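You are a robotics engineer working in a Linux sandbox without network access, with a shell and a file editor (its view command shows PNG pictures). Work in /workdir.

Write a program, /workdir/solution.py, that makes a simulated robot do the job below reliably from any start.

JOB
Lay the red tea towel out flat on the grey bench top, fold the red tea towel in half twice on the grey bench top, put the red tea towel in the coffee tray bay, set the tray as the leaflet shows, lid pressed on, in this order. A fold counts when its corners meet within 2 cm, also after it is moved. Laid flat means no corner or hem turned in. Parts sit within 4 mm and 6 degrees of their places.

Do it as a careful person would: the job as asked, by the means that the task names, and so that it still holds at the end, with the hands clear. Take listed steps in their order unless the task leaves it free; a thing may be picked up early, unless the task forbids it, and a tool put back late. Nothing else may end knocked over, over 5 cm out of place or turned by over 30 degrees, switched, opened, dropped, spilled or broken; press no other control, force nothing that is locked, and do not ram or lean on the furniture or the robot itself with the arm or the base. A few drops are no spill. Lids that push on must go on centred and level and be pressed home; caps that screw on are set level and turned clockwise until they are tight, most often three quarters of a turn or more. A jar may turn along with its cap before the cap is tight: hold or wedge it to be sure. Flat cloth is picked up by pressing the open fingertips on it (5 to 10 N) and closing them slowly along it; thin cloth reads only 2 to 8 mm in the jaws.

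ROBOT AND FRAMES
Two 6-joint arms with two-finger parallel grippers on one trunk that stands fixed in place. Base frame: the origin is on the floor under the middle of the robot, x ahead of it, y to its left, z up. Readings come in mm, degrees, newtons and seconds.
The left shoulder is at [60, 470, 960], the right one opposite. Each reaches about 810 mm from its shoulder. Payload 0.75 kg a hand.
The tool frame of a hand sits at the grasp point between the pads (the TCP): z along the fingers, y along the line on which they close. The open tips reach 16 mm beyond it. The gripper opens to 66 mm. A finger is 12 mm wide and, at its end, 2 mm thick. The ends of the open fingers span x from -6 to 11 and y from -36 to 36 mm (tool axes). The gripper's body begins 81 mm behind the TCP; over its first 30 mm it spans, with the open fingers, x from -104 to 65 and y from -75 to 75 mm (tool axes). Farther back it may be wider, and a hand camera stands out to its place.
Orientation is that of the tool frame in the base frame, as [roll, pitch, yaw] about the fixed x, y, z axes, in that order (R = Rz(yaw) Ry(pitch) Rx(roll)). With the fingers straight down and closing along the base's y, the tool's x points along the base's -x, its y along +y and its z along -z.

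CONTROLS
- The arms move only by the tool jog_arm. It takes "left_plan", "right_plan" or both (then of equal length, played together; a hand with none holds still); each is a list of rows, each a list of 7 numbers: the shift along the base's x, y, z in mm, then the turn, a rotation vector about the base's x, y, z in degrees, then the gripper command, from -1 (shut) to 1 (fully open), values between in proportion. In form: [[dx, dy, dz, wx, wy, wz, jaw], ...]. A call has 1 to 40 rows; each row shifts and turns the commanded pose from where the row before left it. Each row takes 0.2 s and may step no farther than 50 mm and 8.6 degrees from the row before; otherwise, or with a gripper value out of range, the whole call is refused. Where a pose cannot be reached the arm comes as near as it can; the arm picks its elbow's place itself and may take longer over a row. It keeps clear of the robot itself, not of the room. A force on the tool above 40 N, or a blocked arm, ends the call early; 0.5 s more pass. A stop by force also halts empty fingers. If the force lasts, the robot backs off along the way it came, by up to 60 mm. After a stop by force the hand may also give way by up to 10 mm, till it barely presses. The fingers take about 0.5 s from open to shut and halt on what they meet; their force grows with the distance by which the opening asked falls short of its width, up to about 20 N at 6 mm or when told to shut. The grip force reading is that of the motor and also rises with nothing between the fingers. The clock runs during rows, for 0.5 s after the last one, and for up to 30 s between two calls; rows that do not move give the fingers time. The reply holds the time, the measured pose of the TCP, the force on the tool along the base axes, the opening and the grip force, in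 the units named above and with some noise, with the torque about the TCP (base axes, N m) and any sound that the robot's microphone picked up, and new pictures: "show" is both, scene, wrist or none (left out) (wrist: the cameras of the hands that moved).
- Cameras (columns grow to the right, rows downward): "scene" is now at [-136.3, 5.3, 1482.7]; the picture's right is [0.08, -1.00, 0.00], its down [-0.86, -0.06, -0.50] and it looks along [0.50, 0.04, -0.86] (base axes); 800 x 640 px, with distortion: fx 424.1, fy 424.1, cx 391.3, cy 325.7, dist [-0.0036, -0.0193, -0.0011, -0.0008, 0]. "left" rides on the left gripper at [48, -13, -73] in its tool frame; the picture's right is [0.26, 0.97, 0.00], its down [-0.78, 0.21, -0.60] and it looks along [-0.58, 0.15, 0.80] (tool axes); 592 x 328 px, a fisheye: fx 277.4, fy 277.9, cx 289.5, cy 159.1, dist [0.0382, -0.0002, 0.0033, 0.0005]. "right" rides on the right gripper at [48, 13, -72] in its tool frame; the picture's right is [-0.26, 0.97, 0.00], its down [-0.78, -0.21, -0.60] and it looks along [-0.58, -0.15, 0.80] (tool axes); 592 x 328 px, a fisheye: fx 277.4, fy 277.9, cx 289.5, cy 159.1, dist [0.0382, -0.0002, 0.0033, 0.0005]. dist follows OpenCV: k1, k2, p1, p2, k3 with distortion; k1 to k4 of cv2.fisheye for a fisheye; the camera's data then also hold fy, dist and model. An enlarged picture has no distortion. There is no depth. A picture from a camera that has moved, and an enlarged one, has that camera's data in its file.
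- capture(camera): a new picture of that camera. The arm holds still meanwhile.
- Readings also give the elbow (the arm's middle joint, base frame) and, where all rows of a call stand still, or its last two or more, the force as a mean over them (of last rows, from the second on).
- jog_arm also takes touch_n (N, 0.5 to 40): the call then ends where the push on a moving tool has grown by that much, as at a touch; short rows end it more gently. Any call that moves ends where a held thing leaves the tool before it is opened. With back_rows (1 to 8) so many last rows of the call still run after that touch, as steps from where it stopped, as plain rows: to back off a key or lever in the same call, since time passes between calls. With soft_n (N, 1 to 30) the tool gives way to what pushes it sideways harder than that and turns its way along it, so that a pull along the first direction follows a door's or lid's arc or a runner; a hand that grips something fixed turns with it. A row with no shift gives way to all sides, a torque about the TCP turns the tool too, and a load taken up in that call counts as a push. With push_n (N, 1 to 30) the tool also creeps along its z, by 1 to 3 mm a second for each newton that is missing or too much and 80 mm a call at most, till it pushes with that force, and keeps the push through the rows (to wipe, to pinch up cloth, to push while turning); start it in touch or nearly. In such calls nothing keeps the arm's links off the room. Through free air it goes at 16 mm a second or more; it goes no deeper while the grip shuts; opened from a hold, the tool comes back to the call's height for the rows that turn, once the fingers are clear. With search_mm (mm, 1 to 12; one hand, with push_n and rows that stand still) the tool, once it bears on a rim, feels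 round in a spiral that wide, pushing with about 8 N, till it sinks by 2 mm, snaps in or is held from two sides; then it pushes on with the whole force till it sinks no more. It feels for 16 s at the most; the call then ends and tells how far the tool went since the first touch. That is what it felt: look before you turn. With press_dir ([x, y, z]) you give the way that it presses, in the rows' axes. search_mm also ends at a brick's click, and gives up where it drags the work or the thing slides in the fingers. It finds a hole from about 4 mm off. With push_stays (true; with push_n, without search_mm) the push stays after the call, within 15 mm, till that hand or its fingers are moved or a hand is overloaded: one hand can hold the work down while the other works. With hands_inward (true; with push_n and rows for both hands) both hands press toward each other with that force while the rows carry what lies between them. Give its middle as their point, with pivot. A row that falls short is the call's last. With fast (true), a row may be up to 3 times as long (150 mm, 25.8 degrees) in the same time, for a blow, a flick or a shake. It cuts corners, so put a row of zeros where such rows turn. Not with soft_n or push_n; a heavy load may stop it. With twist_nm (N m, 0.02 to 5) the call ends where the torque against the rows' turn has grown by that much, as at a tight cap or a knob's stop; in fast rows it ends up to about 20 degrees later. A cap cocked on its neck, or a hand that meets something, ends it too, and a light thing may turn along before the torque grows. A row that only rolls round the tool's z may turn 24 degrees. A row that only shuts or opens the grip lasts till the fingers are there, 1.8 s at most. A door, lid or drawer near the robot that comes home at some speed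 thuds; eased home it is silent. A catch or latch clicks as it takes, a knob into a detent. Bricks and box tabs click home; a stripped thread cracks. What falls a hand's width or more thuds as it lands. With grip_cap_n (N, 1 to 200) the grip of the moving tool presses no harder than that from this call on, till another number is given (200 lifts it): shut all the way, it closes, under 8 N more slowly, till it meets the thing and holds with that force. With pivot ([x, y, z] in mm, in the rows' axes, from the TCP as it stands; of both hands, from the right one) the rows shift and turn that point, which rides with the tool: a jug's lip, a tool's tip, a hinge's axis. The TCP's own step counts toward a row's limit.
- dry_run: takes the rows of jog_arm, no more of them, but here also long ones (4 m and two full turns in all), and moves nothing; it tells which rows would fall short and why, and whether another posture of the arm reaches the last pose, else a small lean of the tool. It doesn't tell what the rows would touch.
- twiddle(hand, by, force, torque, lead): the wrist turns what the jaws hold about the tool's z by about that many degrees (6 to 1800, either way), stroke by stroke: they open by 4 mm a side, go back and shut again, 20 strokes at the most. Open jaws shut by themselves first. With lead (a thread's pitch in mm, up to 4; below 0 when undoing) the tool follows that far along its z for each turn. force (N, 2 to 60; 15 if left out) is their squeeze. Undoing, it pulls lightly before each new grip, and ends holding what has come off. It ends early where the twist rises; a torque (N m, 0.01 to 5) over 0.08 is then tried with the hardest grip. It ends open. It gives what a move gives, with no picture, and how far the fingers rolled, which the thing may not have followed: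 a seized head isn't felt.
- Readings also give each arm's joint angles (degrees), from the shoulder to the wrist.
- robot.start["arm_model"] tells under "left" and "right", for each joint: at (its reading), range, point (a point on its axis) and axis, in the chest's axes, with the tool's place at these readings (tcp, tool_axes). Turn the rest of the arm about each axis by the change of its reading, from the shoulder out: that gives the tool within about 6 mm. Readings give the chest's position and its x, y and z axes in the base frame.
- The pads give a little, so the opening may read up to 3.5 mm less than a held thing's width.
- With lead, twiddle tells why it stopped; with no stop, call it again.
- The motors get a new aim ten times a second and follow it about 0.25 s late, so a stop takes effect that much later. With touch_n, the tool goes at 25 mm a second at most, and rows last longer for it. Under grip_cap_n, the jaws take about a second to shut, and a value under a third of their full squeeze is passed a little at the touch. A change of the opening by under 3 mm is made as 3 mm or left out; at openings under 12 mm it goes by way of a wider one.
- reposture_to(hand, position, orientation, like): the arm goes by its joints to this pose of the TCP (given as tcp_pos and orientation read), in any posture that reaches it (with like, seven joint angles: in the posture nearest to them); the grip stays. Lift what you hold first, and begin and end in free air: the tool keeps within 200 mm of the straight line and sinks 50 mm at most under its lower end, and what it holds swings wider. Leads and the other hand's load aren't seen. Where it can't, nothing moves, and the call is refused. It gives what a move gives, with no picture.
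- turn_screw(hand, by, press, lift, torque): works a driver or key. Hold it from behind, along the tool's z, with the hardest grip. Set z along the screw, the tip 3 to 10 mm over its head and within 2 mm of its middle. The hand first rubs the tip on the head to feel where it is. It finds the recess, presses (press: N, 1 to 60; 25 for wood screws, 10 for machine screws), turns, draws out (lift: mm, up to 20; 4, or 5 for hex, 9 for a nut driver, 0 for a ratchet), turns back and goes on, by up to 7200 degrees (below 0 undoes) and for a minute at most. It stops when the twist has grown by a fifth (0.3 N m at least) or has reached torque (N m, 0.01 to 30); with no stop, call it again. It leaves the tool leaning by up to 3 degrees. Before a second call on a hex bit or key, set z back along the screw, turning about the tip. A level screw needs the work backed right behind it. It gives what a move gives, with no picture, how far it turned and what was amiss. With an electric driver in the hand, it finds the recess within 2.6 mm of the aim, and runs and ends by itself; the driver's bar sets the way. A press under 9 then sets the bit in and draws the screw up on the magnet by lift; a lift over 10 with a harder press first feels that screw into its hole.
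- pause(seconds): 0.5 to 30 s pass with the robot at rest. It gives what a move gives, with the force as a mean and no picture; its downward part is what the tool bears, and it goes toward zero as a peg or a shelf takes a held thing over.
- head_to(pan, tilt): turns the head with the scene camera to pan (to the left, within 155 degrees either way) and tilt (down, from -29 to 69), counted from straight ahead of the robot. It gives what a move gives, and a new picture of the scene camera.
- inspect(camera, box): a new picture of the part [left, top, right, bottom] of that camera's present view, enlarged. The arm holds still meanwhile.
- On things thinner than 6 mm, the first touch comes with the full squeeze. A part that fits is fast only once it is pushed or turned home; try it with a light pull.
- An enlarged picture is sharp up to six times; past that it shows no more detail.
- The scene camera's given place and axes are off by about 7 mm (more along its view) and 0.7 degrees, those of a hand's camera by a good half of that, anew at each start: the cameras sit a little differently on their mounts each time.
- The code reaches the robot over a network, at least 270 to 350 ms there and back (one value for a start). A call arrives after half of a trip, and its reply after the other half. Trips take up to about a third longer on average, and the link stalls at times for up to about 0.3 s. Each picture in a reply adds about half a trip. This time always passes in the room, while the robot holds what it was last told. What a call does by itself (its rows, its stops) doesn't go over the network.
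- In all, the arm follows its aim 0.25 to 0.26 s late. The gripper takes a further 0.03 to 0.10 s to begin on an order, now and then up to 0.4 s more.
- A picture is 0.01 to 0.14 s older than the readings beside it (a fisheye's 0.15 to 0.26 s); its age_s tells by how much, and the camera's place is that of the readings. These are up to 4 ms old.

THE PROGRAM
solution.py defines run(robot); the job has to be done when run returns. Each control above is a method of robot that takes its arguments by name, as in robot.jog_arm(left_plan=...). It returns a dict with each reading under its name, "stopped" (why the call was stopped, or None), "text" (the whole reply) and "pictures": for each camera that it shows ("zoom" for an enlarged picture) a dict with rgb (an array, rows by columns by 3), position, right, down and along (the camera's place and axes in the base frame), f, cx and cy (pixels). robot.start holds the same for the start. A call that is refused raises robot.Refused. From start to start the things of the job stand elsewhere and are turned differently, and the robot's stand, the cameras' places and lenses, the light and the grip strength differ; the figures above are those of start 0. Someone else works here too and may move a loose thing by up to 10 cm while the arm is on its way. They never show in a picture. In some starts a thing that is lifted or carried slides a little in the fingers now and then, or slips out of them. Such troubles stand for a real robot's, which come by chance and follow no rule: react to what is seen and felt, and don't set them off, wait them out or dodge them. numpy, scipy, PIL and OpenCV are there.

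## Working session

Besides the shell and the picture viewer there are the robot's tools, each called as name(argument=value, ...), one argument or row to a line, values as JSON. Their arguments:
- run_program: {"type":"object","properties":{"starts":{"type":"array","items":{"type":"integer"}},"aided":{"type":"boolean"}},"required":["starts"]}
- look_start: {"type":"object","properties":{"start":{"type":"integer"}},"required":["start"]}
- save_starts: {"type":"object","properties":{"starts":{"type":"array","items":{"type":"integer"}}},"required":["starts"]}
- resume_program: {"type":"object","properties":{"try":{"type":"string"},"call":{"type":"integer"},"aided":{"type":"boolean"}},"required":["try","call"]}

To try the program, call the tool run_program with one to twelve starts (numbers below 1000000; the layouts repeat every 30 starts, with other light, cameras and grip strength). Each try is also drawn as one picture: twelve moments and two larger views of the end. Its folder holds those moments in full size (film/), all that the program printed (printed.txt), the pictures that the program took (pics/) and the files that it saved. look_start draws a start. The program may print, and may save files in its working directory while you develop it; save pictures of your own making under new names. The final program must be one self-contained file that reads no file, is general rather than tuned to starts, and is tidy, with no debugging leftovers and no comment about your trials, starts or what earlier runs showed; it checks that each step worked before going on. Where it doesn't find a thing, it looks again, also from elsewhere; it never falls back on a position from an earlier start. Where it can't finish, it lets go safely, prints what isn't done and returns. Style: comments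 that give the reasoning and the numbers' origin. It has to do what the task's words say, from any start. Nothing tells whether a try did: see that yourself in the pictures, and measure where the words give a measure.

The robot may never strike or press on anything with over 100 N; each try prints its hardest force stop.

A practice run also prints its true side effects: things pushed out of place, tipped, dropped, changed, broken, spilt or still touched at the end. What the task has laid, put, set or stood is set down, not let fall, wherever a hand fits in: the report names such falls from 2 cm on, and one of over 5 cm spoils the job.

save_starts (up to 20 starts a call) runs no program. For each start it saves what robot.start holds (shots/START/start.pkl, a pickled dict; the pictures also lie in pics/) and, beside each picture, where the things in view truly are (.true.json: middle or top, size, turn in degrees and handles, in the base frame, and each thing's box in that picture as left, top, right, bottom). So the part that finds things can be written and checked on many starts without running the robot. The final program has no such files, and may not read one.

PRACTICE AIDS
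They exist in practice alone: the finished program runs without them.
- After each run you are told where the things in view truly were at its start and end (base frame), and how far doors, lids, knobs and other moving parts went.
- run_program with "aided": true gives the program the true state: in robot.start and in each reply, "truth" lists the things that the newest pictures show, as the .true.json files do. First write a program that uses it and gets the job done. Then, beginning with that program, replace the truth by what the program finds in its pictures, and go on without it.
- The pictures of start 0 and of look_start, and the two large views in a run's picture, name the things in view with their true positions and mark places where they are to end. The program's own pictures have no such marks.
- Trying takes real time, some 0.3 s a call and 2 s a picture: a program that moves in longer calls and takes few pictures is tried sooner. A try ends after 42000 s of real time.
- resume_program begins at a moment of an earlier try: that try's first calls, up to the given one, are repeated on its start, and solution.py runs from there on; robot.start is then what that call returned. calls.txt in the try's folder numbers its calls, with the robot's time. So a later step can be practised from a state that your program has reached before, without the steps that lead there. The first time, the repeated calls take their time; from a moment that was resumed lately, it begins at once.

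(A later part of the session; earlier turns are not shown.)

```bash
cd /workdir && cat dev/core.py dev/cloth.py
```

```text
import copy

import cv2
import numpy as np
from scipy import ndimage
from scipy.optimize import least_squares, linear_sum_assignment
from scipy.spatial import cKDTree
from scipy.spatial.transform import Rotation

# ---------------------------------------------------------------------------
# Geometry (mm, degrees, base frame)
# ---------------------------------------------------------------------------

UP = np.array([0.0, 0.0, 1.0])


def vec(*a):
    return np.array(a, float)


def unit(v):
    v = np.asarray(v, float)
    return v / (np.linalg.norm(v) + 1e-12)


def flat(v):
    return vec(v[0], v[1], 0)


def at_height(p, z):
    return vec(p[0], p[1], z)


def dist(a, b):
    """Distance as seen from above."""
    return float(np.hypot(a[0] - b[0], a[1] - b[1]))


def heading(v):
    return float(np.degrees(np.arctan2(v[1], v[0])))


def toward(deg):
    return vec(np.cos(np.radians(deg)), np.sin(np.radians(deg)), 0)


def wrap(deg):
    return (deg + 180) % 360 - 180


def turn(axis, deg):
    return Rotation.from_rotvec(unit(axis) * deg, degrees=True).as_matrix()


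def about_y(deg):
    return turn([0, 1, 0], deg)


def about_z(deg):
    return turn(UP, deg)


def rotation_vector(R):
    return Rotation.from_matrix(R).as_rotvec(degrees=True)


def between(R0, R1, t):
    return Rotation.from_rotvec(rotation_vector(R1 @ R0.T) * t, degrees=True).as_matrix() @ R0


def down(camera_side):
    """Fingers straight down, the hand camera (tool x) toward the given heading."""
    return about_z(camera_side + 180) @ about_y(180)


def leaning(R, way, deg):
    """R with the fingertips swung toward the horizontal direction `way`."""
    return turn(np.cross(flat(way), UP), deg) @ R


# ---------------------------------------------------------------------------
# Cameras
# ---------------------------------------------------------------------------

class View:
    """One picture with the geometry of the camera that took it."""

    def __init__(self, pic):
        self.rgb = np.ascontiguousarray(pic["rgb"])
        self.position = np.array(pic["position"], float)
        self.axes = np.column_stack([pic["right"], pic["down"], pic["along"]]).astype(float)
        self.f = vec(pic["f"], pic.get("fy", pic["f"]))
        self.centre = vec(pic["cx"], pic["cy"])
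        self.k = np.array(pic.get("dist", np.zeros(5)), float)
        self.fisheye = pic.get("model") == "fisheye"

    def corrected(self, error):
        """The same picture from a camera shifted (mm) and turned (degrees) about its own axes."""
        view = copy.copy(self)
        view.position = self.position + self.axes @ error[:3]
        view.axes = self.axes @ Rotation.from_rotvec(error[3:], degrees=True).as_matrix()
        return view

    def _bend(self, xy):
        x, y = xy[..., 0], xy[..., 1]
        k1, k2, p1, p2, k3 = self.k
        r2 = x * x + y * y
        s = 1 + r2 * (k1 + r2 * (k2 + r2 * k3))
        return np.stack([x * s + 2 * p1 * x * y + p2 * (r2 + 2 * x * x),
                         y * s + p1 * (r2 + 2 * y * y) + 2 * p2 * x * y], -1)

    def _spread(self, t):
        return 1 + sum(k * t ** (2 * i + 2) for i, k in enumerate(self.k))

    def pixel(self, points):
        d = (np.asarray(points, float) - self.position) @ self.axes
        if self.fisheye:
            r = np.hypot(d[..., 0], d[..., 1]) + 1e-9
            t = np.arctan2(r, d[..., 2])
            xy = d[..., :2] * (t * self._spread(t) / r)[..., None]
        else:
            xy = self._bend(d[..., :2] / np.maximum(d[..., 2:], 1e-3))
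        return self.centre + self.f * xy

    def ray(self, uv):
        seen = (np.asarray(uv, float) - self.centre) / self.f
        if self.fisheye:
            r = np.linalg.norm(seen, axis=-1, keepdims=True) + 1e-9
            t = r
            for _ in range(6):
                t = r / self._spread(t)
            d = np.concatenate([seen / r * np.sin(t), np.cos(t)], -1)
        else:
            xy = seen
            for _ in range(6):
                xy = xy + seen - self._bend(xy)
            d = np.concatenate([xy, np.ones_like(xy[..., :1])], -1)
            d /= np.linalg.norm(d, axis=-1, keepdims=True)
        return d @ self.axes.T

    def on_level(self, uv, z):
        d = self.ray(uv)
        return self.position + d * ((z - self.position[2]) / np.minimum(d[..., 2], -1e-3))[..., None]


# ---------------------------------------------------------------------------
# Arms
# ---------------------------------------------------------------------------

# Link lengths and the upper arm's crank, as robot.start["arm_model"] gives them.
UPPER_ARM, FOREARM, HAND, CRANK = 305.9, 300.0, 200.0, 11.31
TIP = 16.0          # the fingertips reach this far beyond the TCP
TIPS = vec(4, 0, TIP)
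# Outline of a finger's end as its camera sees it (tool axes, y from the jaw's face), measured in a hand picture.
FINGER = np.array([[13.2, 8.5, -4], [9, 1, TIP], [9, 0.3, TIP], [-1, 0.3, TIP], [-5.4, 0.3, -9]])
FULL_WIDTH = 66.0
# Half the play that friction leaves between aim and reading in waist, shoulder and elbow.
PLAY = vec(0.25, 0.58, 0.48)
# The joints' stiffness in N mm per degree, which matches how the force grows when the hand presses.
STIFFNESS = vec(750, 4600, 4000, 175, 650, 175)


class Arm:
    """One arm. Every move is planned from the measured pose, with the joints' play taken up."""

    def __init__(self, bot, name):
        self.bot, self.name = bot, name
        self.side = 1 if name == "left" else -1
        self.shoulder = vec(60, 470 * self.side, 960)
        self.slack = np.zeros(3)    # the side of its play on which each joint rests, -1 to 1
        self.strain = np.zeros(6)   # how far each joint's command lies beyond it while the hand bears on something
        self.jaw = 1.0 if self.width > 30 else -1.0
        self.camera_error = np.zeros(6)

    p = property(lambda self: np.array(self.bot.now[self.name + "_tcp_pos"], float))
    R = property(lambda self: Rotation.from_euler("xyz", self.bot.now[self.name + "_orientation"], degrees=True).as_matrix())
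    tips = property(lambda self: self.p + self.R @ TIPS)
    width = property(lambda self: self.bot.now[self.name + "_gripper_width"])
    force = property(lambda self: np.array(self.bot.now[self.name + "_ft_force"], float))

    def bearing(self, p):
        return heading(flat(p) - self.shoulder)

    def radial(self, p, pitch, roll=0):
        """The tool in the arm's own plane: pitch 0 is level, 90 down; roll 0 has the camera below."""
        return about_z(self.bearing(p)) @ about_y(90 + pitch) @ about_z(roll)

    def joints(self, p, R):
        """Waist, shoulder, elbow, forearm roll, wrist pitch and wrist roll for a pose."""
        w = p - HAND * R[:, 2] - self.shoulder
        d = min(np.linalg.norm(w), UPPER_ARM + FOREARM - 0.01)
        lift = np.degrees(np.arccos((UPPER_ARM ** 2 + d * d - FOREARM ** 2) / (2 * UPPER_ARM * d)))
        bend = np.degrees(np.arccos((d * d - UPPER_ARM ** 2 - FOREARM ** 2) / (2 * UPPER_ARM * FOREARM)))
        waist = heading(w)
        shoulder = np.degrees(np.arctan2(np.hypot(w[0], w[1]), w[2])) - lift - CRANK
        M = (about_z(waist) @ about_y(shoulder + bend + CRANK)).T @ R
        pitch, roll = np.degrees(np.arccos(np.clip(M[2, 2], -1, 1))), heading(M[:, 2])
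        N = (about_z(roll) @ about_y(pitch)).T @ M
        return vec(waist, shoulder, bend + CRANK, roll, pitch, heading(N[:, 0]))

    def pose(self, q):
        waist = about_z(q[0])
        fore = waist @ about_y(q[1] + q[2])
        R = fore @ about_z(q[3]) @ about_y(q[4]) @ about_z(q[5])
        upper = waist @ about_y(q[1] + CRANK)
        return self.shoulder + UPPER_ARM * upper[:, 2] + FOREARM * fore[:, 2] + HAND * R[:, 2], R

    def reaches(self, p, R):
        """True with a few degrees in hand at the shoulder (70), elbow and wrist (126, 175) limits."""
        q = self.joints(p, R)
        return q[1] < 66 and q[2] > 28 and abs(q[3]) < 168 and 8 < q[4] < 121 and abs(q[5]) < 168

    def _aim(self, p, R):
        """The command that brings the arm to rest at a pose, given its sag and its play."""
        q = self.joints(p, R) + self.strain
        q[:3] += vec(0, -0.0022 * dist(p, self.shoulder), -0.5) + PLAY * self.slack
        return self.pose(q)

    def aims(self, way):
        """Commands for the present pose and for each (p, R) of a way."""
        p0, R0 = self.p, self.R
        out = [self._aim(p0, R0)]
        self.strain = np.zeros(6)
        for p, R in way:
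            p, R = np.asarray(p, float), R0 if R is None else R
            t = 1 - min(1.0, 15 / (np.linalg.norm(p - p0) + 1e-6))
            change = (self.joints(p, R) - self.joints(p0 + (p - p0) * t, between(R0, R, t)))[:3]
            self.slack = np.where(np.abs(change) > 0.09, np.sign(change), self.slack)
            out.append(self._aim(p, R))
            p0, R0 = p, R
        return out

    def arc(self, p, R, n=8, start=None):
        """Waypoints along which all joints turn evenly, so that the wrist never flips."""
        q0, q1 = self.joints(*(start or (self.p, self.R))), self.joints(p, R)
        return [self.pose(q0 + (q1 - q0) * t) for t in np.linspace(0, 1, n + 1)[1:]]

    def move(self, *way, **how):
        return self.bot.move({self: way}, **how)

    def go(self, p, R=None, **how):
        return self.move((p, R), **how)

    def bear(self, p, R, **how):
        """Aim at a pose below a surface: the soft arm then presses with 0.5 to 1.3 N for each mm."""
        reply = self.go(p, R, **how)
        if not reply["stopped"]:
            self.strain = self.joints(p, R) - self.joints(self.p, self.R)
        return reply

    def load(self, force):
        """Press with the fingertips by so much more. Each joint takes up just its share, so they do not skid."""
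        q = self.joints(self.p, self.R)
        levers = np.array([(p + R @ TIPS - self.tips) / np.radians(0.1) for p, R in map(self.pose, q + 0.1 * np.eye(6))])
        p0, R0 = self.pose(q + self.strain)
        self.strain = self.strain + levers @ force / STIFFNESS
        p1, R1 = self.pose(q + self.strain)
        if self.rows([[*(p1 - p0) / 3, *rotation_vector(R1 @ R0.T) / 3, self.jaw]] * 3 + still(self, 3))["stopped"]:
            self.strain = np.zeros(6)
        return self.strain.any()

    def settle(self, p, R, within=1.5, tries=4, **how):
        """Go to a pose and correct until the reading agrees with it."""
        for _ in range(tries):
            self.go(p, R, **how)
            if np.linalg.norm(self.p - p) < within:
                break

    def rows(self, rows, **options):
        return self.bot.rows({self: rows}, **options)

    def grip(self, width, **options):
        return self.rows([[0, 0, 0, 0, 0, 0, jaw_for(width)]], **options)

    def swing(self, p, R, **how):
        return self.move(*self.arc(p, R), **how)

    def look(self):
        return View(self.bot.call("capture", camera=self.name)["pictures"][self.name]).corrected(self.camera_error)

    def calibrate(self):
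        """Find the open fingertips in the hand's picture and put its camera right by them.

        The fingers are dark, so this needs something lighter behind them; it tells whether that was so."""
        view = View(self.bot.call("capture", camera=self.name)["pictures"][self.name])
        light = np.log(cv2.GaussianBlur(view.rgb.max(2).astype(np.float32), (0, 0), 0.7) + 10)
        points, seen, search = [], [], 26
        for side in (-1, 1):
            outline = self.p + ((FINGER + [0, self.width / 2, 0]) * [1, side, 1]) @ self.R.T
            uv = view.pixel(outline)
            left, top = origin = np.floor(uv.min(0)).astype(int) - 5
            columns, rows = np.ceil(uv.max(0)).astype(int) + 6 - origin
            edge = np.zeros((rows, columns), np.float32)
            for a, b in zip(uv[:-1], uv[1:]):
                outward = 1.5 * side * unit([a[1] - b[1], b[0] - a[0]])
                for point in np.linspace(a, b, 2 * int(np.linalg.norm(b - a)) + 2):
                    for sign in (1, -1):
                        edge[tuple(np.round(point + sign * outward - origin).astype(int)[::-1])] += sign
            window = light[top - search:top + rows + search, left - search:left + columns + search]
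            _, contrast, _, at = cv2.minMaxLoc(cv2.matchTemplate(window, edge / edge.clip(0).sum(), cv2.TM_CCORR))
            if contrast < 0.4:
                return False
            points.append(outline[2])
            seen.append(uv[2] + at - search)
        likely = vec(2.5, 2.5, 4, 0.35, 0.35, 0.35)     # the size of the mount's errors, as specified
        self.camera_error = least_squares(
            lambda e: np.concatenate([(view.corrected(e).pixel(points) - seen).ravel(), e / likely]), np.zeros(6)).x
        return True


def still(arm, n):
    return [[0, 0, 0, 0, 0, 0, arm.jaw]] * n


def jaw_for(width):
    return float(np.clip(2 * width / FULL_WIDTH - 1, -1, 1))


class Bot:
    """The robot with its latest readings."""

    def __init__(self, robot):
        self.robot = robot
        self.now = dict(robot.start)
        self.scene = View(robot.start["pictures"]["scene"]) if "scene" in robot.start.get("pictures", {}) else None
        self.scene_error = np.zeros(6)
        self.left, self.right = Arm(self, "left"), Arm(self, "right")

    def call(self, control, **arguments):
        reply = getattr(self.robot, control)(**arguments)
        self.now.update(reply)
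        if "scene" in reply.get("pictures", {}):
            self.scene = View(reply["pictures"]["scene"]).corrected(self.scene_error)
        return reply

    def rows(self, plans, **options):
        for arm, rows in plans.items():
            arm.jaw = rows[-1][6]
        return self.call("jog_arm", **{arm.name + "_plan": np.array(rows, float).tolist() for arm, rows in plans.items()},
                         **options)

    def move(self, ways, step=35, twist=7.5, width=None, **options):
        """Move one arm or both in step through their waypoints; `step` is mm per 0.2 s row."""
        aims = {arm: arm.aims(way) for arm, way in ways.items()}
        plans = {arm: [] for arm in ways}
        for i in range(len(next(iter(ways.values())))):
            legs = {arm: np.concatenate([a[i + 1][0] - a[i][0], rotation_vector(a[i + 1][1] @ a[i][1].T)])
                    for arm, a in aims.items()}
            n = int(np.ceil(max(max(np.linalg.norm(leg[:3]) / step, np.linalg.norm(leg[3:]) / twist, 1)
                                for leg in legs.values())))
            for arm, leg in legs.items():
                if width is not None:
                    arm.jaw = jaw_for(width)
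                plans[arm] += [(leg / n).tolist() + [arm.jaw]] * n
        for first in range(0, len(next(iter(plans.values()))), 40):
            reply = self.rows({arm: rows[first:first + 40] for arm, rows in plans.items()}, **options)
            if reply["stopped"]:
                break
        return reply

    def zoom(self, point, size):
        """An enlarged picture, `size` scene pixels wide, around a point."""
        rows, columns = self.scene.rgb.shape[:2]
        half = np.minimum(vec(size, 0.8 * size), vec(columns, rows)) / 2
        middle = np.clip(self.scene.pixel(point), half, vec(columns, rows) - half)
        box = [int(a) for a in (*(middle - half), *(middle + half))]
        return View(self.call("inspect", camera="scene", box=box)["pictures"]["zoom"]).corrected(self.scene_error)


# ---------------------------------------------------------------------------
# Handling cloth
# ---------------------------------------------------------------------------

AHEAD = vec(1, 0, 0)


def pressing(newtons):
    return dict(push_n=newtons, press_dir=[0, 0, -1])


def holding(arm):
    """Empty jaws shut to 0.0 mm, or stop short of that with no force. One layer of cloth reads 1 to 2 mm."""
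    return arm.jaw < -0.9 and arm.width > 0.3 and arm.bot.now[arm.name + "_grasp_force"] > 0.8


def keep(*arms):
    if not all(map(holding, arms)):
        L('   widths',[a.width for a in arms])
        raise Undone("the towel left the fingers")


def travel(arm, p, R, height=880):
    """A way to a pose: straight up to a height that clears everything on the bench, across, and down."""
    start = at_height(arm.p, max(arm.p[2], height)), arm.R
    return [start, *arm.arc(at_height(p, max(p[2], height)), R, start=start), (p, R)]


def reaching(arm, tips, R):
    """The pose with the fingertips at a point, swung outward from R only as far as the reach demands."""
    for lean in range(0, 60, 3):
        Q = leaning(R, toward(arm.bearing(tips)), lean)
        roll = arm.joints(tips - Q @ TIPS, Q)[5]
        Q = Q @ about_z(np.clip(roll, -165, 165) - roll)
        if arm.reaches(tips - Q @ TIPS, Q):
            break
    return tips - Q @ TIPS, Q


def upright(arm, spot, closing, tilts=(-9, 6), side=None):
    """Fingers closing along a level direction, leaning about it only as far as the reach demands."""
    if side is None:
        side = max(heading(closing) + vec(90, -90), key=lambda side: abs(wrap(side - arm.bearing(spot))))
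    outward = toward(side) * np.sign(toward(side) @ (spot - arm.shoulder))
    for lean in range(0, 46, 3):
        R = leaning(down(side), outward, lean)
        if all(arm.reaches(at_height(spot, BENCH - 4) - TIP * R[:, 2], leaning(R, closing, tilt)) for tilt in tilts):
            return R
    raise Undone("it lies out of reach")


def park(bot, *arms):
    """Take hands to the sides, out of the head's view."""
    ways = {}
    for arm in arms:
        p = vec(300, 680 * arm.side, 1040)
        ways[arm] = travel(arm, p, arm.radial(p, 90, np.clip(arm.joints(arm.p, arm.R)[5], -90, 90)), 900)
    bot.move(ways, step=48, twist=8.4)


def try_pinch(bot, hems, Rs, thick, bias):
    Rs, touch, plans = dict(Rs), {}, {}

    def over(arm, height, tilt=0):
        R = leaning(Rs[arm], hems[arm].inward, tilt)
        return at_height(hems[arm].spot, height) - R @ TIPS, R
    bot.move({arm: travel(arm, *over(arm, BENCH + 45, -9), 880 if dist(arm.tips, hem.spot) > 50 else 0)
              for arm, hem in hems.items()}, width=FULL_WIDTH, step=45)
    for arm, hem in hems.items():
        arm.calibrate()
        hem.f=hem.align(arm.look(), 32)
    for arm, hem in hems.items():
        # The hand's true lean is off by some degrees, and a finger that hovers catches nothing. So it lands
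        # on its inner finger and rolls over until the torque tells that the outer one bears too.
        arm.move(over(arm, BENCH + 25, -9), over(arm, BENCH + 13, -9), step=12, width=hem.width + 6)
        arm.rows(still(arm, 6), **pressing(6))
        arm.rows([[0, 0, 0, *(0.8 * np.cross(hem.inward, UP)), arm.jaw]] * 23, twist_nm=0.15, **pressing(6))
        hem.lv=rotation_vector(arm.R@Rs[arm].T)@np.cross(hem.inward,UP)
        Rs[arm], touch[arm] = arm.R, arm.tips[2]
        arm.move((arm.p + 20 * UP, None), over(arm, touch[arm] + 14), step=12, width=hem.width)
    for arm, hem in hems.items():
        slope = Rs[arm][2, 1] * flat(Rs[arm][:, 1])
        f=hem.align(arm.look(), 25, lambda p: touch[arm] + (p - arm.tips) @ slope)
        arm.settle(*over(arm, touch[arm] + 6), step=8); L('    ',arm.name[0],'shift',hem.f[:2],f[:2],'level %.1f z %.0f'%(hem.lv,touch[arm]))
        # Closing, the hand follows so that the inner finger keeps its place, and rolls to keep the outer one down.
        widths = np.append(np.linspace(arm.width, 12, 7), [0, 0, 0])
        rolls = np.diff(np.degrees(thick / np.maximum(widths, 14))) + bias * (np.arange(9) == 0)
        plans[arm] = still(arm, 8) + [[*(less / 2 * hem.inward), *(roll * np.cross(hem.inward, UP)), jaw_for(width)]
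                                      for less, roll, width in zip(-np.diff(widths), rolls, widths[1:])]
    bot.rows(plans, **pressing(6))
    bot.move({arm: [(arm.p + 30 * UP, None)] for arm in hems}, step=8); [held(a,hems[a]) for a in hems]


def pinch(bot, hems, Rs=None, thick=0.2, bias=0.0, tries=3):
    """Pinch the cloth, {arm: Hem}, and raise it a little. A hand that comes up empty tries again further in."""
    Rs = Rs or {arm: upright(arm, hem.spot, hem.inward) for arm, hem in hems.items()}
    for _ in range(tries):
        try_pinch(bot, hems, Rs, thick, bias)
        hems = {arm: hem for arm, hem in hems.items() if not holding(arm)}
        if not hems:
            return
        for hem in hems.values():
            hem.depth += 4
    raise Undone("the cloth could not be pinched")


class Pair:
    """Both hands on one edge of the towel, moved as one."""

    def __init__(self, bot, span, Rs):
        """`Rs` are the hands' orientations for when the edge runs from right to left."""
        self.bot, self.span, self.Rs, self.arms = bot, span, Rs, (bot.left, bot.right)

    def pose(self, arm, tips, ahead, lean):
        return reaching(arm, tips, leaning(about_z(ahead) @ self.Rs[arm], toward(ahead), lean))

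    def go(self, *way, **how):
        """Waypoints are (the middle between the fingertips, the heading square to the edge, the lean along it)."""
        self.bot.move({arm: [self.pose(arm, middle + arm.side * self.span / 2 * toward(ahead + 90), ahead, lean)
                             for middle, ahead, lean in way] for arm in self.arms}, **how)
        keep(*self.arms)


def drag(bot, paths):
    """Slide the towel under the shut fingertips, {arm: ten points}. Its layers cling to each other more than to the bench."""
    def pose(arm, p, z):
        return reaching(arm, at_height(p, z), leaning(down(arm.bearing(p) + 180), toward(arm.bearing(p)), 12))
    bot.move({arm: travel(arm, *pose(arm, path[0], BENCH + 40)) for arm, path in paths.items()}, width=0, step=45)
    bot.move({arm: [pose(arm, path[0], BENCH + 12)] for arm, path in paths.items()}, step=10)
    bot.rows({arm: still(arm, 8) for arm in paths}, **pressing(3))
    for k in (1, 4, 7):
        bot.move({arm: [pose(arm, p, arm.tips[2]) for p in path[k:k + 3]] for arm, path in paths.items()}, step=4, **pressing(3))
    bot.move({arm: [(arm.p + 45 * UP, None)] for arm in paths}, step=12)
    park(bot, *paths)


def comb_out(bot, arms, way, length):
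    """Open just enough to let the cloth run, and stroke its edge flat in leaving."""
    bot.move({arm: [(arm.p, None)] for arm in arms}, width=16)
    bot.call("pause", seconds=0.5)
    bot.move({arm: [reaching(arm, arm.tips + step, arm.R) for step in
                    (0.45 * length * way - 6 * UP, length * way - 8 * UP, length * way + 30 * UP)] for arm in arms}, step=8)


def hang(bot, holder, twist):
    """Hold the towel up so that its lowest corner is at a handy height, and return about where that is."""
    def hold(z):
        p = vec(350, 30 * holder.side, z)
        holder.swing(p, about_z(twist * holder.side) @ holder.radial(p, (1400 - z) * 0.18), step=25)
        bot.call("pause", seconds=1)
        keep(holder)
    hold(1400)
    below = holder.p[2] - neck(bot.zoom(at_height(holder.p, 1120), 440), holder.p)[2]
    hold(np.clip(1150 + below, 1340, 1480))
    return at_height(holder.p, max(holder.p[2] - below, 1020))


def catch_pose(arm, p):
    return about_z(-20 * arm.side) @ arm.radial(p, -25, 180)


def wait_pose(arm):
    p = at_height(arm.shoulder + 420 * toward(-38 * arm.side), 1150)
    return p, catch_pose(arm, p)


def neck(view, near):
    """The middle of the hanging towel 20 mm above its lowest point, on the upright plane through `near`."""
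    points = hanging_outline(view, near)
    low, across = lowest(points), np.cross(UP, unit(flat(near - view.position)))
    band = (points[(np.abs(points[:, 2] - low[2] - 20) < 3) & (np.hypot(*(points - low)[:, :2].T) < 60)] - low) @ across
    return low + 20 * UP + across * (band.min(initial=20) + band.max(initial=-20)) / 2


def catch(bot, arm, holder, twist, deeper):
    """Take the lowest corner of the hanging towel. Returns how far below the holder it hung, or 0."""
    spot = hang(bot, holder, twist)
    plumb = holder.p; z0=spot[2]
    R = catch_pose(arm, spot)
    ahead = unit(flat(R[:, 2]))
    across = np.cross(UP, ahead)
    # The hand's true place is centimetres off up here, so it goes by its own camera: four looks from
    # side to side, of which only those count that show the corner between the fingers.
    origins, rays = [], []
    for k in range(9):
        arm.go(spot - 110 * ahead + (0, 25, -42, 42)[len(rays)] * across - 30 * UP, R, width=FULL_WIDTH)
        view = arm.look()
        seen = neck(view, spot)
        if abs((view.position + 95 * unit(seen - view.position) - arm.p) @ R[:, 1]) < 27 and abs(seen[2] - spot[2]) < 45:
            origins.append(view.position)
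            rays.append(unit(seen - view.position))
            seen, miss = meet(origins, rays) if len(rays) > 1 else (seen, 0)
        spot = np.clip(seen, at_height(plumb - 130, 990), plumb + (130, 130, -90))
        if len(rays) == 4:
            break
    arm.go(spot - 50 * ahead - 42 * UP, R)
    grasp = neck(arm.look(), spot) + deeper * ahead
    arm.move((grasp - 45 * UP - 30 * ahead, R), (grasp - 45 * UP, R), (grasp - 15 * UP, R), step=20)
    arm.go(grasp, R, step=8)
    arm.grip(0); arm.look(); C=corners(bot); L(_n[0],'  catch',arm.name[0],'z0 %.0f'%z0,spot,'k %d miss %.1f len %.0f w %.1f'%(k,miss,plumb[2]-spot[2],arm.width),'true d',np.sort(np.linalg.norm(C-holder.p,axis=1)).round(),np.linalg.norm(C-arm.p,axis=1).min().round())
    if holding(arm):
        return plumb[2] - spot[2]
    arm.grip(FULL_WIDTH)
    arm.go(spot - 110 * ahead - 50 * UP, R)
    return 0


def hand_over(bot, holder, taker):
    """The holder lets go, beside the other hand so that the towel falls clear of it."""
    high, low = vec(360, 110 * holder.side, 1300), vec(360, 110 * taker.side, 1200)
    bot.move({holder: holder.arc(high, holder.radial(high, 30)), taker: taker.arc(low, taker.radial(low, 35, 60 * taker.side))})
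    holder.grip(FULL_WIDTH)
    holder.go(holder.p - 90 * toward(holder.bearing(high)))
    p = vec(380, 60 * taker.side, 1320)
    taker.swing(p, taker.radial(p, 20))
```

```bash
cd /workdir && cat dev/see.py dev/spread.py
```

```text
# ---------------------------------------------------------------------------
# Seeing the towel
# ---------------------------------------------------------------------------

# The towel's size when it lies flat, measured in the head's picture.
LENGTH, WIDTH = 392.0, 295.0


class Undone(Exception):
    """A step did not come out as it should."""


def red(view):
    """Red cloth: green and blue both far under red and close to each other, unlike wood."""
    r, g, b = np.moveaxis(cv2.GaussianBlur(view.rgb, (0, 0), 0.8).astype(np.float32) + 4, -1, 0)
    mask = (r - g > 0.17 * r) & (np.abs(g - b) < 0.33 * (r - g)) & (r > 35)
    return cv2.morphologyEx(mask.astype(np.uint8), cv2.MORPH_OPEN, np.ones((3, 3), np.uint8))


def votes(view):
    """1 on cloth, -1 on bare bench, 0 where the dark fingers hide which it is."""
    cloth, light = red(view), view.rgb.max(2)
    bare = (light > 0.4 * np.percentile(light, 90)) & (cloth == 0)
    return cloth.astype(np.float32) - cv2.erode(bare.astype(np.uint8), np.ones((3, 3), np.uint8))


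def sample(view, image, points):
    uv = view.pixel(points).astype(np.float32)
    return cv2.remap(image, uv[..., 0], uv[..., 1], cv2.INTER_LINEAR)


def grid(origin, u, v, rows, columns):
    """Points a millimetre apart, so many to either side of an origin along two directions."""
    a, b = np.mgrid[-rows:rows + 1, -columns:columns + 1]
    return origin + a[..., None] * u + b[..., None] * v


def outlines(mask, least=150):
    """Outlines of the patches of a mask, the largest first."""
    found = cv2.findContours(mask, cv2.RETR_EXTERNAL, cv2.CHAIN_APPROX_NONE)[0]
    return [c[:, 0].astype(float) for c in sorted(found, key=cv2.contourArea, reverse=True)
            if cv2.contourArea(c) >= least]


def meet(origins, rays):
    """The point nearest to some rays, and by how much the farthest of them misses it."""
    across = [np.eye(3) - np.outer(d, d) for d in rays]
    point = np.linalg.solve(sum(across), sum(A @ o for A, o in zip(across, origins)))
    return point, max(np.linalg.norm(A @ (point - o)) for A, o in zip(across, origins))


def hanging_outline(view, plumb):
    """The outline of the hanging towel, on the upright plane through `plumb` that faces the camera."""
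    facing = unit(flat(plumb - view.position))
    for outline in outlines(red(view)):
        d = view.ray(outline)
        points = view.position + d * ((plumb - view.position) @ facing / np.maximum(d @ facing, 0.05))[:, None]
        if np.hypot(*(points - plumb)[:, :2].T).min() < 90:
            return points
    raise Undone("the hanging towel is not in sight")


def lowest(points):
    return points[points[:, 2] < points[:, 2].min() + 1].mean(0)


class Corner:
    """A vertex of the towel's outline with the directions of the two edges that leave it."""

    def __init__(self, ring, i):
        self.tip, self.legs, middles = ring[i], [], []
        for way in (1, -1):
            leg = ring[(i + way * np.arange(5, 28)) % len(ring)]
            along = np.linalg.svd(leg - leg.mean(0))[2][0]
            self.legs.append(along * np.sign(along @ (leg[-1] - leg[0])))
            middles.append(leg.mean(0))
        self.angle = float(np.degrees(np.arccos(np.clip(self.legs[0] @ self.legs[1], -1, 1))))
        self.point = meet(middles, self.legs)[0] if 40 < self.angle < 140 else self.tip
        self.blunt = dist(self.point, self.tip)


class Spread:
    """The towel as it lies on the bench: its outline, a point every 2 mm, and the corners of that."""

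    def __init__(self, view):
        self.view = view
        patches = [view.on_level(outline, BENCH + 2) for outline in outlines(red(view))]
        patches = [p for p in patches if (abs(np.median(p, 0)[:2] - (480, 100)) < (330, 700)).all()]
        if not patches:
            raise Undone("the towel is not in sight on the bench")
        outline = ndimage.gaussian_filter1d(patches[0], 1.5, axis=0, mode="wrap")
        run = np.concatenate([[0], np.cumsum(np.linalg.norm(np.diff(outline, axis=0), axis=1))])
        ring = np.column_stack([np.interp(np.arange(0, run[-1], 2), run, outline[:, k]) for k in range(3)])
        area = cv2.contourArea(ring[:, :2].astype(np.float32), oriented=True)
        self.ring, self.area = ring if area > 0 else ring[::-1], abs(area)
        back, on = self.ring - np.roll(self.ring, 12, 0), np.roll(self.ring, -12, 0) - self.ring
        bend = np.degrees(np.arctan2(np.cross(back, on)[:, 2], (back * on).sum(1)))
        sharpest = (bend == ndimage.maximum_filter1d(bend, 25, mode="wrap")) & (bend > 35)
        self.corners = [Corner(self.ring, i) for i in np.flatnonzero(sharpest)]

    def depth(self, point):
        """How far a point lies inside the outline."""
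        return cv2.pointPolygonTest(self.ring[:, :2].astype(np.float32), (float(point[0]), float(point[1])), True)

    def quad(self, ahead=0):
        """The corners near left, near right, far left and far right, looking along a heading."""
        if len(self.corners) < 4:
            raise Undone("the towel does not show four corners")
        return [max(self.corners, key=lambda c: c.point @ toward(ahead + off)) for off in (135, -135, 45, -45)]


class Hem:
    """Where to pinch a hem: `along` mm from its corner, the inner finger `depth` mm onto the cloth."""

    leeway = 2.2

    def __init__(self, corner, leg, other_leg, along=22, depth=24):
        self.corner, self.leg, self.other_leg = flat(corner), unit(flat(leg)), unit(flat(other_leg))
        self.inward = np.cross(UP, self.leg) * np.sign(np.cross(UP, self.leg) @ self.other_leg)
        self.along, self.depth = along, depth
        self.shift = np.zeros(3)    # from where the head saw it to where the hand does

    width = property(lambda self: self.depth + 13)
    spot = property(lambda self: self.corner + self.along * self.leg + (self.depth - self.width / 2) * self.inward)
    grasp = property(lambda self: self.corner + self.along * self.leg + self.depth * self.inward)

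    def align(self, view, reach, level=lambda p: BENCH + 2):
        """Move the corner to where a picture shows it; `level` gives the bench's height in that camera's frame."""
        wedge = grid(self.corner, self.leg, self.other_leg, 80, 80)
        off = grid(np.zeros(2), vec(1, 0), vec(0, 1), 80, 80)
        seen = sample(view, votes(view), wedge + np.multiply.outer(level(wedge), UP))
        gain = seen[::-1, ::-1].cumsum(0).cumsum(1)[::-1, ::-1] - 0.1 * (off * off).sum(-1)
        best = np.unravel_index(np.argmax(np.where(abs(off).max(-1) <= reach, gain, -np.inf)), gain.shape)
        shift = wedge[best] - self.corner
        self.corner, self.shift = wedge[best], self.shift + shift
        return shift

    def to_crease(self, view):
        """How far inward from the corner the cloth ends, as it shows against the bench."""
        band = grid(self.corner + 40 * self.leg + 200 * self.inward + (BENCH + 2) * UP, self.inward, self.leg, 100, 15)
        return 100 + int(np.argmax(sample(view, votes(view), band).sum(1).cumsum()))


class Patch(Hem):
    """Where to pinch with both fingers on the cloth, which needs no aim."""

    leeway = 15

    def __init__(self, spot, closing):
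        super().__init__(spot - 17 * closing, np.cross(UP, closing), closing, 0, 47)

    def align(self, view, reach, level=None):
        return np.zeros(3)


def creases(view, points):
    """How plainly an edge runs along the rows of a grid of points, 0 to 1. A hem shows as a thin line even on cloth."""
    strip = sample(view, np.log(view.rgb.astype(np.float32) + 10), points)
    step = np.linalg.norm(ndimage.gaussian_filter(strip, (2.5, 1, 0), order=(0, 1, 0)), axis=2)
    return np.clip((step / np.median(step) - 2) / 3, 0, 1)


def hem_shows(view, start, way, length):
    """How much of a hem can be followed from a corner, 0 to 1."""
    seen = creases(view, grid(start + length / 2 * way, way, np.cross(UP, way), length // 2, 50))[::4]
    best = -0.3 * abs(np.arange(-50, 51.0))
    for row in seen:
        best = row + np.maximum(best, ndimage.maximum_filter1d(best, 3) - 0.15)
    return best.max() / len(seen)


def find_end(view, guess, ahead, width, reach=70):
    """The middle of a free end of the cloth and the heading in which it points, found by its three edges."""
    seen, half = votes(view), int(width / 2)
    a, b = np.mgrid[-55:56, -half - 10:half + 11]
    outside = np.maximum(a, abs(b) - width / 2)
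    template = np.where(abs(outside) < 10, -np.sign(outside), 0).astype(np.float32)

    def match(ahead):
        u, v = toward(ahead), toward(ahead + 90)
        plan = sample(view, seen, grid(at_height(guess, BENCH + 2), u, v, 55 + reach, half + 10 + reach))
        _, score, _, (j, i) = cv2.minMaxLoc(cv2.matchTemplate(plan, template, cv2.TM_CCORR))
        return score / abs(template).sum(), flat(guess) + (i - reach) * u + (j - reach) * v, ahead
    score, end, ahead = max(map(match, ahead + np.arange(-24, 25)), key=lambda found: found[0]); L('   end %.2f'%score,end[:2],'%.0f'%ahead,'guess off',(end-guess)[:2])
    if score < 0.3:
        raise Undone("the towel's far end does not lie flat")
    return end, ahead


class Piece:
    """The folded towel as the head sees it: the least rectangle round it, lengthwise along about a heading."""

    def __init__(self, spread, ahead):
        def extent(ahead):
            return np.percentile(spread.ring @ about_z(ahead)[:, :2], (3, 97), axis=0)
        self.spread = spread
        self.ahead = min(ahead + np.arange(-40, 40, 0.5), key=lambda ahead: np.ptp(extent(ahead), axis=0).prod())
        self.u, self.v = toward(self.ahead), toward(self.ahead + 90)
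        self.length, self.width = np.ptp(extent(self.ahead), axis=0)
        self.middle = extent(self.ahead).mean(0) @ (self.u, self.v); L('   piece',self.middle[:2],'%.0f  %.0f x %.0f fill %.3f'%(self.ahead,self.length,self.width,spread.area/self.length/self.width))
# ---------------------------------------------------------------------------
# The work place
# ---------------------------------------------------------------------------

class Site:
    """The tray, the leaflet, and the patch of bench where the towel is worked.

    Both hands reach the bench only where the tray stands, so the tray goes to the left for that time."""

    def __init__(self, bot):
        self.bot = bot
        park(bot, bot.left, bot.right)
        bot.call("head_to", pan=-5, tilt=50)
        edges = Edges(bot.scene)
        tray, merit = search(edges, TRAY_EDGES, lattice(range(330, 560, 8), range(-250, 150, 8), range(-8, 9, 4)), [5, 5, 2])
        self.home = self.tray = calibrate_scene(bot, tray)
        bot.call("head_to", pan=8, tilt=47)
        self.leaflet, merit = search(Edges(bot.scene), LEAFLET_EDGES, self.home * (1, 1, 0)
                                     + lattice(range(130, 330, 8), range(-220, 60, 8), range(-12, 13, 3)), [5, 5, 2])
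        x, y, _ = self.home
        self.edge = x - 150 - self.bench_beyond(vec(x - 150, y + 100, BENCH), -AHEAD)
        self.aside = y + np.clip(self.bench_beyond(vec(x + 170, y + 300, BENCH), toward(90)) + 120, 400, 545)
        # The near hem lies where the hands clear the platform, and the far one keeps off the leaflet's foot.
        self.near = max(self.edge + 25, min(290, self.leaflet[0] - 50 - WIDTH))
        self.middle = float(np.clip(0, y + 35, self.aside - 185 - LENGTH / 2 - 30))
        L('site',self.home,self.leaflet,'%.2f edge %.0f aside %.0f near %.0f middle %.0f'%(merit,self.edge,self.aside-y,self.near,self.middle))

    def bench_beyond(self, start, way):
        """How far the pale bench top shows from a point on it in a direction."""
        view = self.bot.scene
        band = grid(start + 300 * way, way, np.cross(UP, way), 300, 60)
        light = np.percentile(sample(view, view.rgb.min(2).astype(np.float32), band), 80, axis=1)
        return float(np.count_nonzero(light > 0.62 * np.percentile(light[:200], 90)))

    def towel(self):
        """The towel as the head sees it: first anywhere on the bench, then enlarged."""
        self.bot.call("capture", camera="scene")
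        ring = Spread(self.bot.scene).ring
        pixels = self.bot.scene.pixel(ring)
        return Spread(self.bot.zoom((ring.min(0) + ring.max(0)) / 2, (np.ptp(pixels, axis=0) * (1, 1.25)).max() + 60))

    def pull_tray(self, arm, wall, y):
        """Draw the tray along by the left (1) or the right (-1) wall until its middle is at y. Pushed, it would slew."""
        start = at_height(placed(vec(0, 182.5 * wall, 0), self.tray), 757)
        end = vec(self.home[0], y + 182.5 * wall, 759)
        def pose(tips):
            R = upright(arm, tips, toward(90), [0], 180)
            return tips - R @ TIPS, R
        arm.move(*travel(arm, *pose(start + 45 * UP)), width=56, step=45)
        arm.settle(*pose(start + 25 * UP), within=3, tries=2)
        arm.go(*pose(start), step=12)
        arm.grip(0, grip_cap_n=200); w=arm.width
        if arm.width > 3:
            arm.move(*[pose(tips) for tips in np.linspace(start, end, 7)[1:]], step=20)
            self.tray = vec(self.home[0], arm.tips[1] - 182.5 * wall, 0)
        arm.grip(24)
        arm.go(arm.p + 45 * UP, step=15); L(_n[0],'  tray w',w,self.tray)

    def see_tray(self):
        self.bot.call("head_to", pan=8 + 25 * (self.tray[1] > 200), tilt=47)
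        self.tray, m = find_tray(self.bot, self.tray); L('   tray seen',self.tray,'%.2f'%m)

    is_clear = property(lambda self: self.tray[1] > self.aside - 35)

    def clear(self):
        """Take the tray aside."""
        for _ in range(4):
            if self.is_clear:
                return
            self.pull_tray(self.bot.left, 1, self.aside)
            park(self.bot, self.bot.left)
            self.see_tray()
            self.bot.call("head_to", pan=8, tilt=47)
        raise Undone("the tray would not slide aside")


# ---------------------------------------------------------------------------
# Laying the towel out
# ---------------------------------------------------------------------------

def pick_up(bot, site):
    """Pinch the towel wherever it lies. Returns the hand that holds it."""
    for attempt in range(6):
        heap = site.towel()
        spots = heap.ring.mean(0) + RANDOM.normal(0, 25 + 10 * attempt, (30, 3)) * (1, 1, 0)
        spot = max(spots, key=lambda p: min(heap.depth(p), 45) - 0.2 * dist(p, (400, p[1])))
        arm = bot.left if spot[1] > -40 else bot.right
        try:
            pinch(bot, {arm: Patch(spot, toward(arm.bearing(spot) + 90 + (0, 35, -35)[attempt % 3]))}, thick=2, tries=1)
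            return arm
        except Undone:
            arm.grip(FULL_WIDTH)
            park(bot, arm)
    raise Undone("the towel could not be picked up")


def take_diagonal(bot, site, holder):
    """Get two opposite corners into the hands. What hangs lowest is a corner, and from there the opposite one."""
    holder.go(*reaching(holder, at_height(holder.tips, max(holder.tips[2], 1020)), holder.R), step=25)
    p = vec(380, np.clip(holder.p[1], -60, 280), 1350)
    holder.swing(p, holder.radial(p, 10), step=30)
    keep(holder)
    for _ in range(6):
        taker = bot.right if holder is bot.left else bot.left
        if holder is bot.right:
            site.clear()
        taker.swing(*wait_pose(taker), step=45, width=FULL_WIDTH)
        for twist, deeper in ((0, -4), (22, 6), (-20, -14), (10, 0)):
            length = catch(bot, taker, holder, twist, deeper)
            if length:
                break
        else:
            break
        if length > LENGTH - 5 and site.is_clear:
            return
        hand_over(bot, holder, taker)
        holder = taker
    raise Undone("two opposite corners could not be caught")


def lay_triangle(bot, site):
    """Stretch the diagonal and lay it down, both halves trailing."""
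    arms = bot.left, bot.right
    x, y = max(site.near, 290), max(site.middle, site.home[1] + 75)
    ways = {arm: vec(350, y + 130 * arm.side, 1200) for arm in arms}
    bot.move({arm: arm.arc(p, arm.radial(p, 25, -125 * arm.side)) for arm, p in ways.items()}, step=25)
    pair = Pair(bot, 455, {arm: down(-90 * arm.side) for arm in arms})
    bot.move({arm: arm.arc(*pair.pose(arm, vec(x + 30, y + 160 * arm.side, 1085), 0, 25)) for arm in arms}, step=25)
    pair.go((vec(x + 30, y, 1085), 0, 25), step=12); bot.zoom(vec(x+30,y,980),400)
    pair.go(*[(vec(x + dx, y, BENCH + z), 0, 25) for dx, z in ((-20, 250), (20, 200), (115, 115), (235, 35))], step=20)
    pair.span = 425     # let go under tension, the cloth would spring back in a heap
    pair.go((vec(x + 255, y, BENCH + 28), 0, 25), step=10)


def let_go(bot, arm):
    arm.grip(40)
    arm.move((arm.p + vec(0, 30 * arm.side, 10), None), (arm.p + vec(0, 30 * arm.side, 80), None))
    park(bot, arm)


def take_long_hem(bot, site):
    """Each tip of the triangle shares a long hem with the farther hand. The other hand takes the uppermost tip."""
    triangle, choices = site.towel(), []; pt(bot,'triangle')
    for tip in triangle.corners:
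        keeper, arm = sorted((bot.left, bot.right), key=lambda arm: -dist(arm.tips, tip.point))
        legs = sorted(tip.legs, key=lambda leg: -leg @ (keeper.tips - tip.point))
        if 60 < tip.angle < 120 and tip.point[0] < keeper.tips[0] - 110 and 0.72 < dist(keeper.tips, tip.point) / LENGTH < 1.05:
            choices.append((hem_shows(triangle.view, tip.point, legs[0], 230), keeper, arm, Hem(tip.point, *legs, depth=26))); L('   tip',tip.point[:2],'ang %.0f blunt %.0f d %.0f shows %.2f'%(tip.angle,tip.blunt,dist(keeper.tips,tip.point),choices[-1][0]))
    shows, keeper, arm, hem = max(choices, key=lambda choice: choice[0], default=(0, None, None, None))
    if shows < 0.7:
        raise Undone("no tip of the triangle lies free")
    let_go(bot, arm)
    pinch(bot, {arm: hem})
    return Pair(bot, LENGTH - hem.along - 10, {either: down(90 * arm.side) for either in (arm, keeper)})


def lay_sheet(bot, site, pair):
    """Hang the towel from its long hem and draw it down onto the bench, away from the robot.

    The way starts shallow, which bends the bottom hem back before it bears weight and could tuck under."""
    hang, span = WIDTH - 24, pair.span
    def at(x, z, lean=15):
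        return vec(site.near + x, site.middle, BENCH + z), 0, lean
    pair.span = span - 25
    pair.go(at(60, hang + 70), step=25)
    pair.span = span
    pair.go(at(-20, hang + 50), step=15); bot.zoom(vec(site.near-20,site.middle,920),400)
    pair.go(at(-63, hang + 30), at(-63, hang + 14), step=12)
    bot.call("pause", seconds=1)
    pair.go(at(40, hang - 32), at(hang - 22, 30, 10), at(hang - 4, 20, 10), step=15); bot.zoom(vec(430,site.middle,740),300)
    comb_out(bot, pair.arms, AHEAD, 36)
    park(bot, *pair.arms)


def flaws(sheet):
    """By how many mm the outline falls short of a flat towel's, at its worst corner or side."""
    a, b, c, d = corners = sheet.quad()
    sides = [LENGTH - dist(a.point, b.point), LENGTH - dist(c.point, d.point), WIDTH - dist(a.point, c.point), WIDTH - dist(b.point, d.point)]
    L('   sides short',np.array(sides),'blunt',np.array([k.blunt for k in corners]),'ang',np.array([k.angle for k in corners]).round(),'area %.3f'%(sheet.area/LENGTH/WIDTH),len(sheet.corners))
    return max(*sides, *[1.5 * k.blunt for k in corners], 200 * (1 - sheet.area / LENGTH / WIDTH))


def take_near_hem(bot, sheet):
    """Pinch the near long hem at both of its corners."""
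    a, b, _, _ = sheet.quad()
    if dist(a.point, b.point) < LENGTH - 60 or abs(heading(a.point - b.point) - 90) > 25:
        raise Undone("the near hem does not lie free")
    hems = {arm: Hem(c.point, *sorted(c.legs, key=lambda leg: leg[0]), along=22 + max(0, c.blunt - 5))
            for arm, c in ((bot.left, a), (bot.right, b))}
    pinch(bot, hems)
    return Pair(bot, LENGTH - 2 - sum(hem.along for hem in hems.values()), {arm: down(90 * arm.side) for arm in hems}), hems


def one_hand(bot):
    """After a mishap: free all hands but one that still holds the towel, and return that one."""
    holder = max((arm for arm in (bot.left, bot.right) if holding(arm)), key=lambda arm: RANDOM.random(), default=None)
    for arm in (bot.left, bot.right):
        if arm is not holder:
            let_go(bot, arm)
    return holder


def lay_flat(bot, site, holder=None):
    """Laying by the near hem turns the towel over, so what was creased in the fingers then hangs free."""
    take_diagonal(bot, site, holder or pick_up(bot, site)); L(_n[0],'DIAGONAL',bot.now['clock'])
    lay_triangle(bot, site); L(_n[0],'TRIANGLE')
    pair = take_long_hem(bot, site); L(_n[0],'LONG HEM')
    for _ in range(4):
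        lay_sheet(bot, site, pair)
        sheet = site.towel(); pt(bot,'SHEET')
        if flaws(sheet) < 11:
            return sheet
        pair, _ = take_near_hem(bot, sheet); L(_n[0],'NEAR HEM')
    raise Undone("the towel does not lie flat")
```

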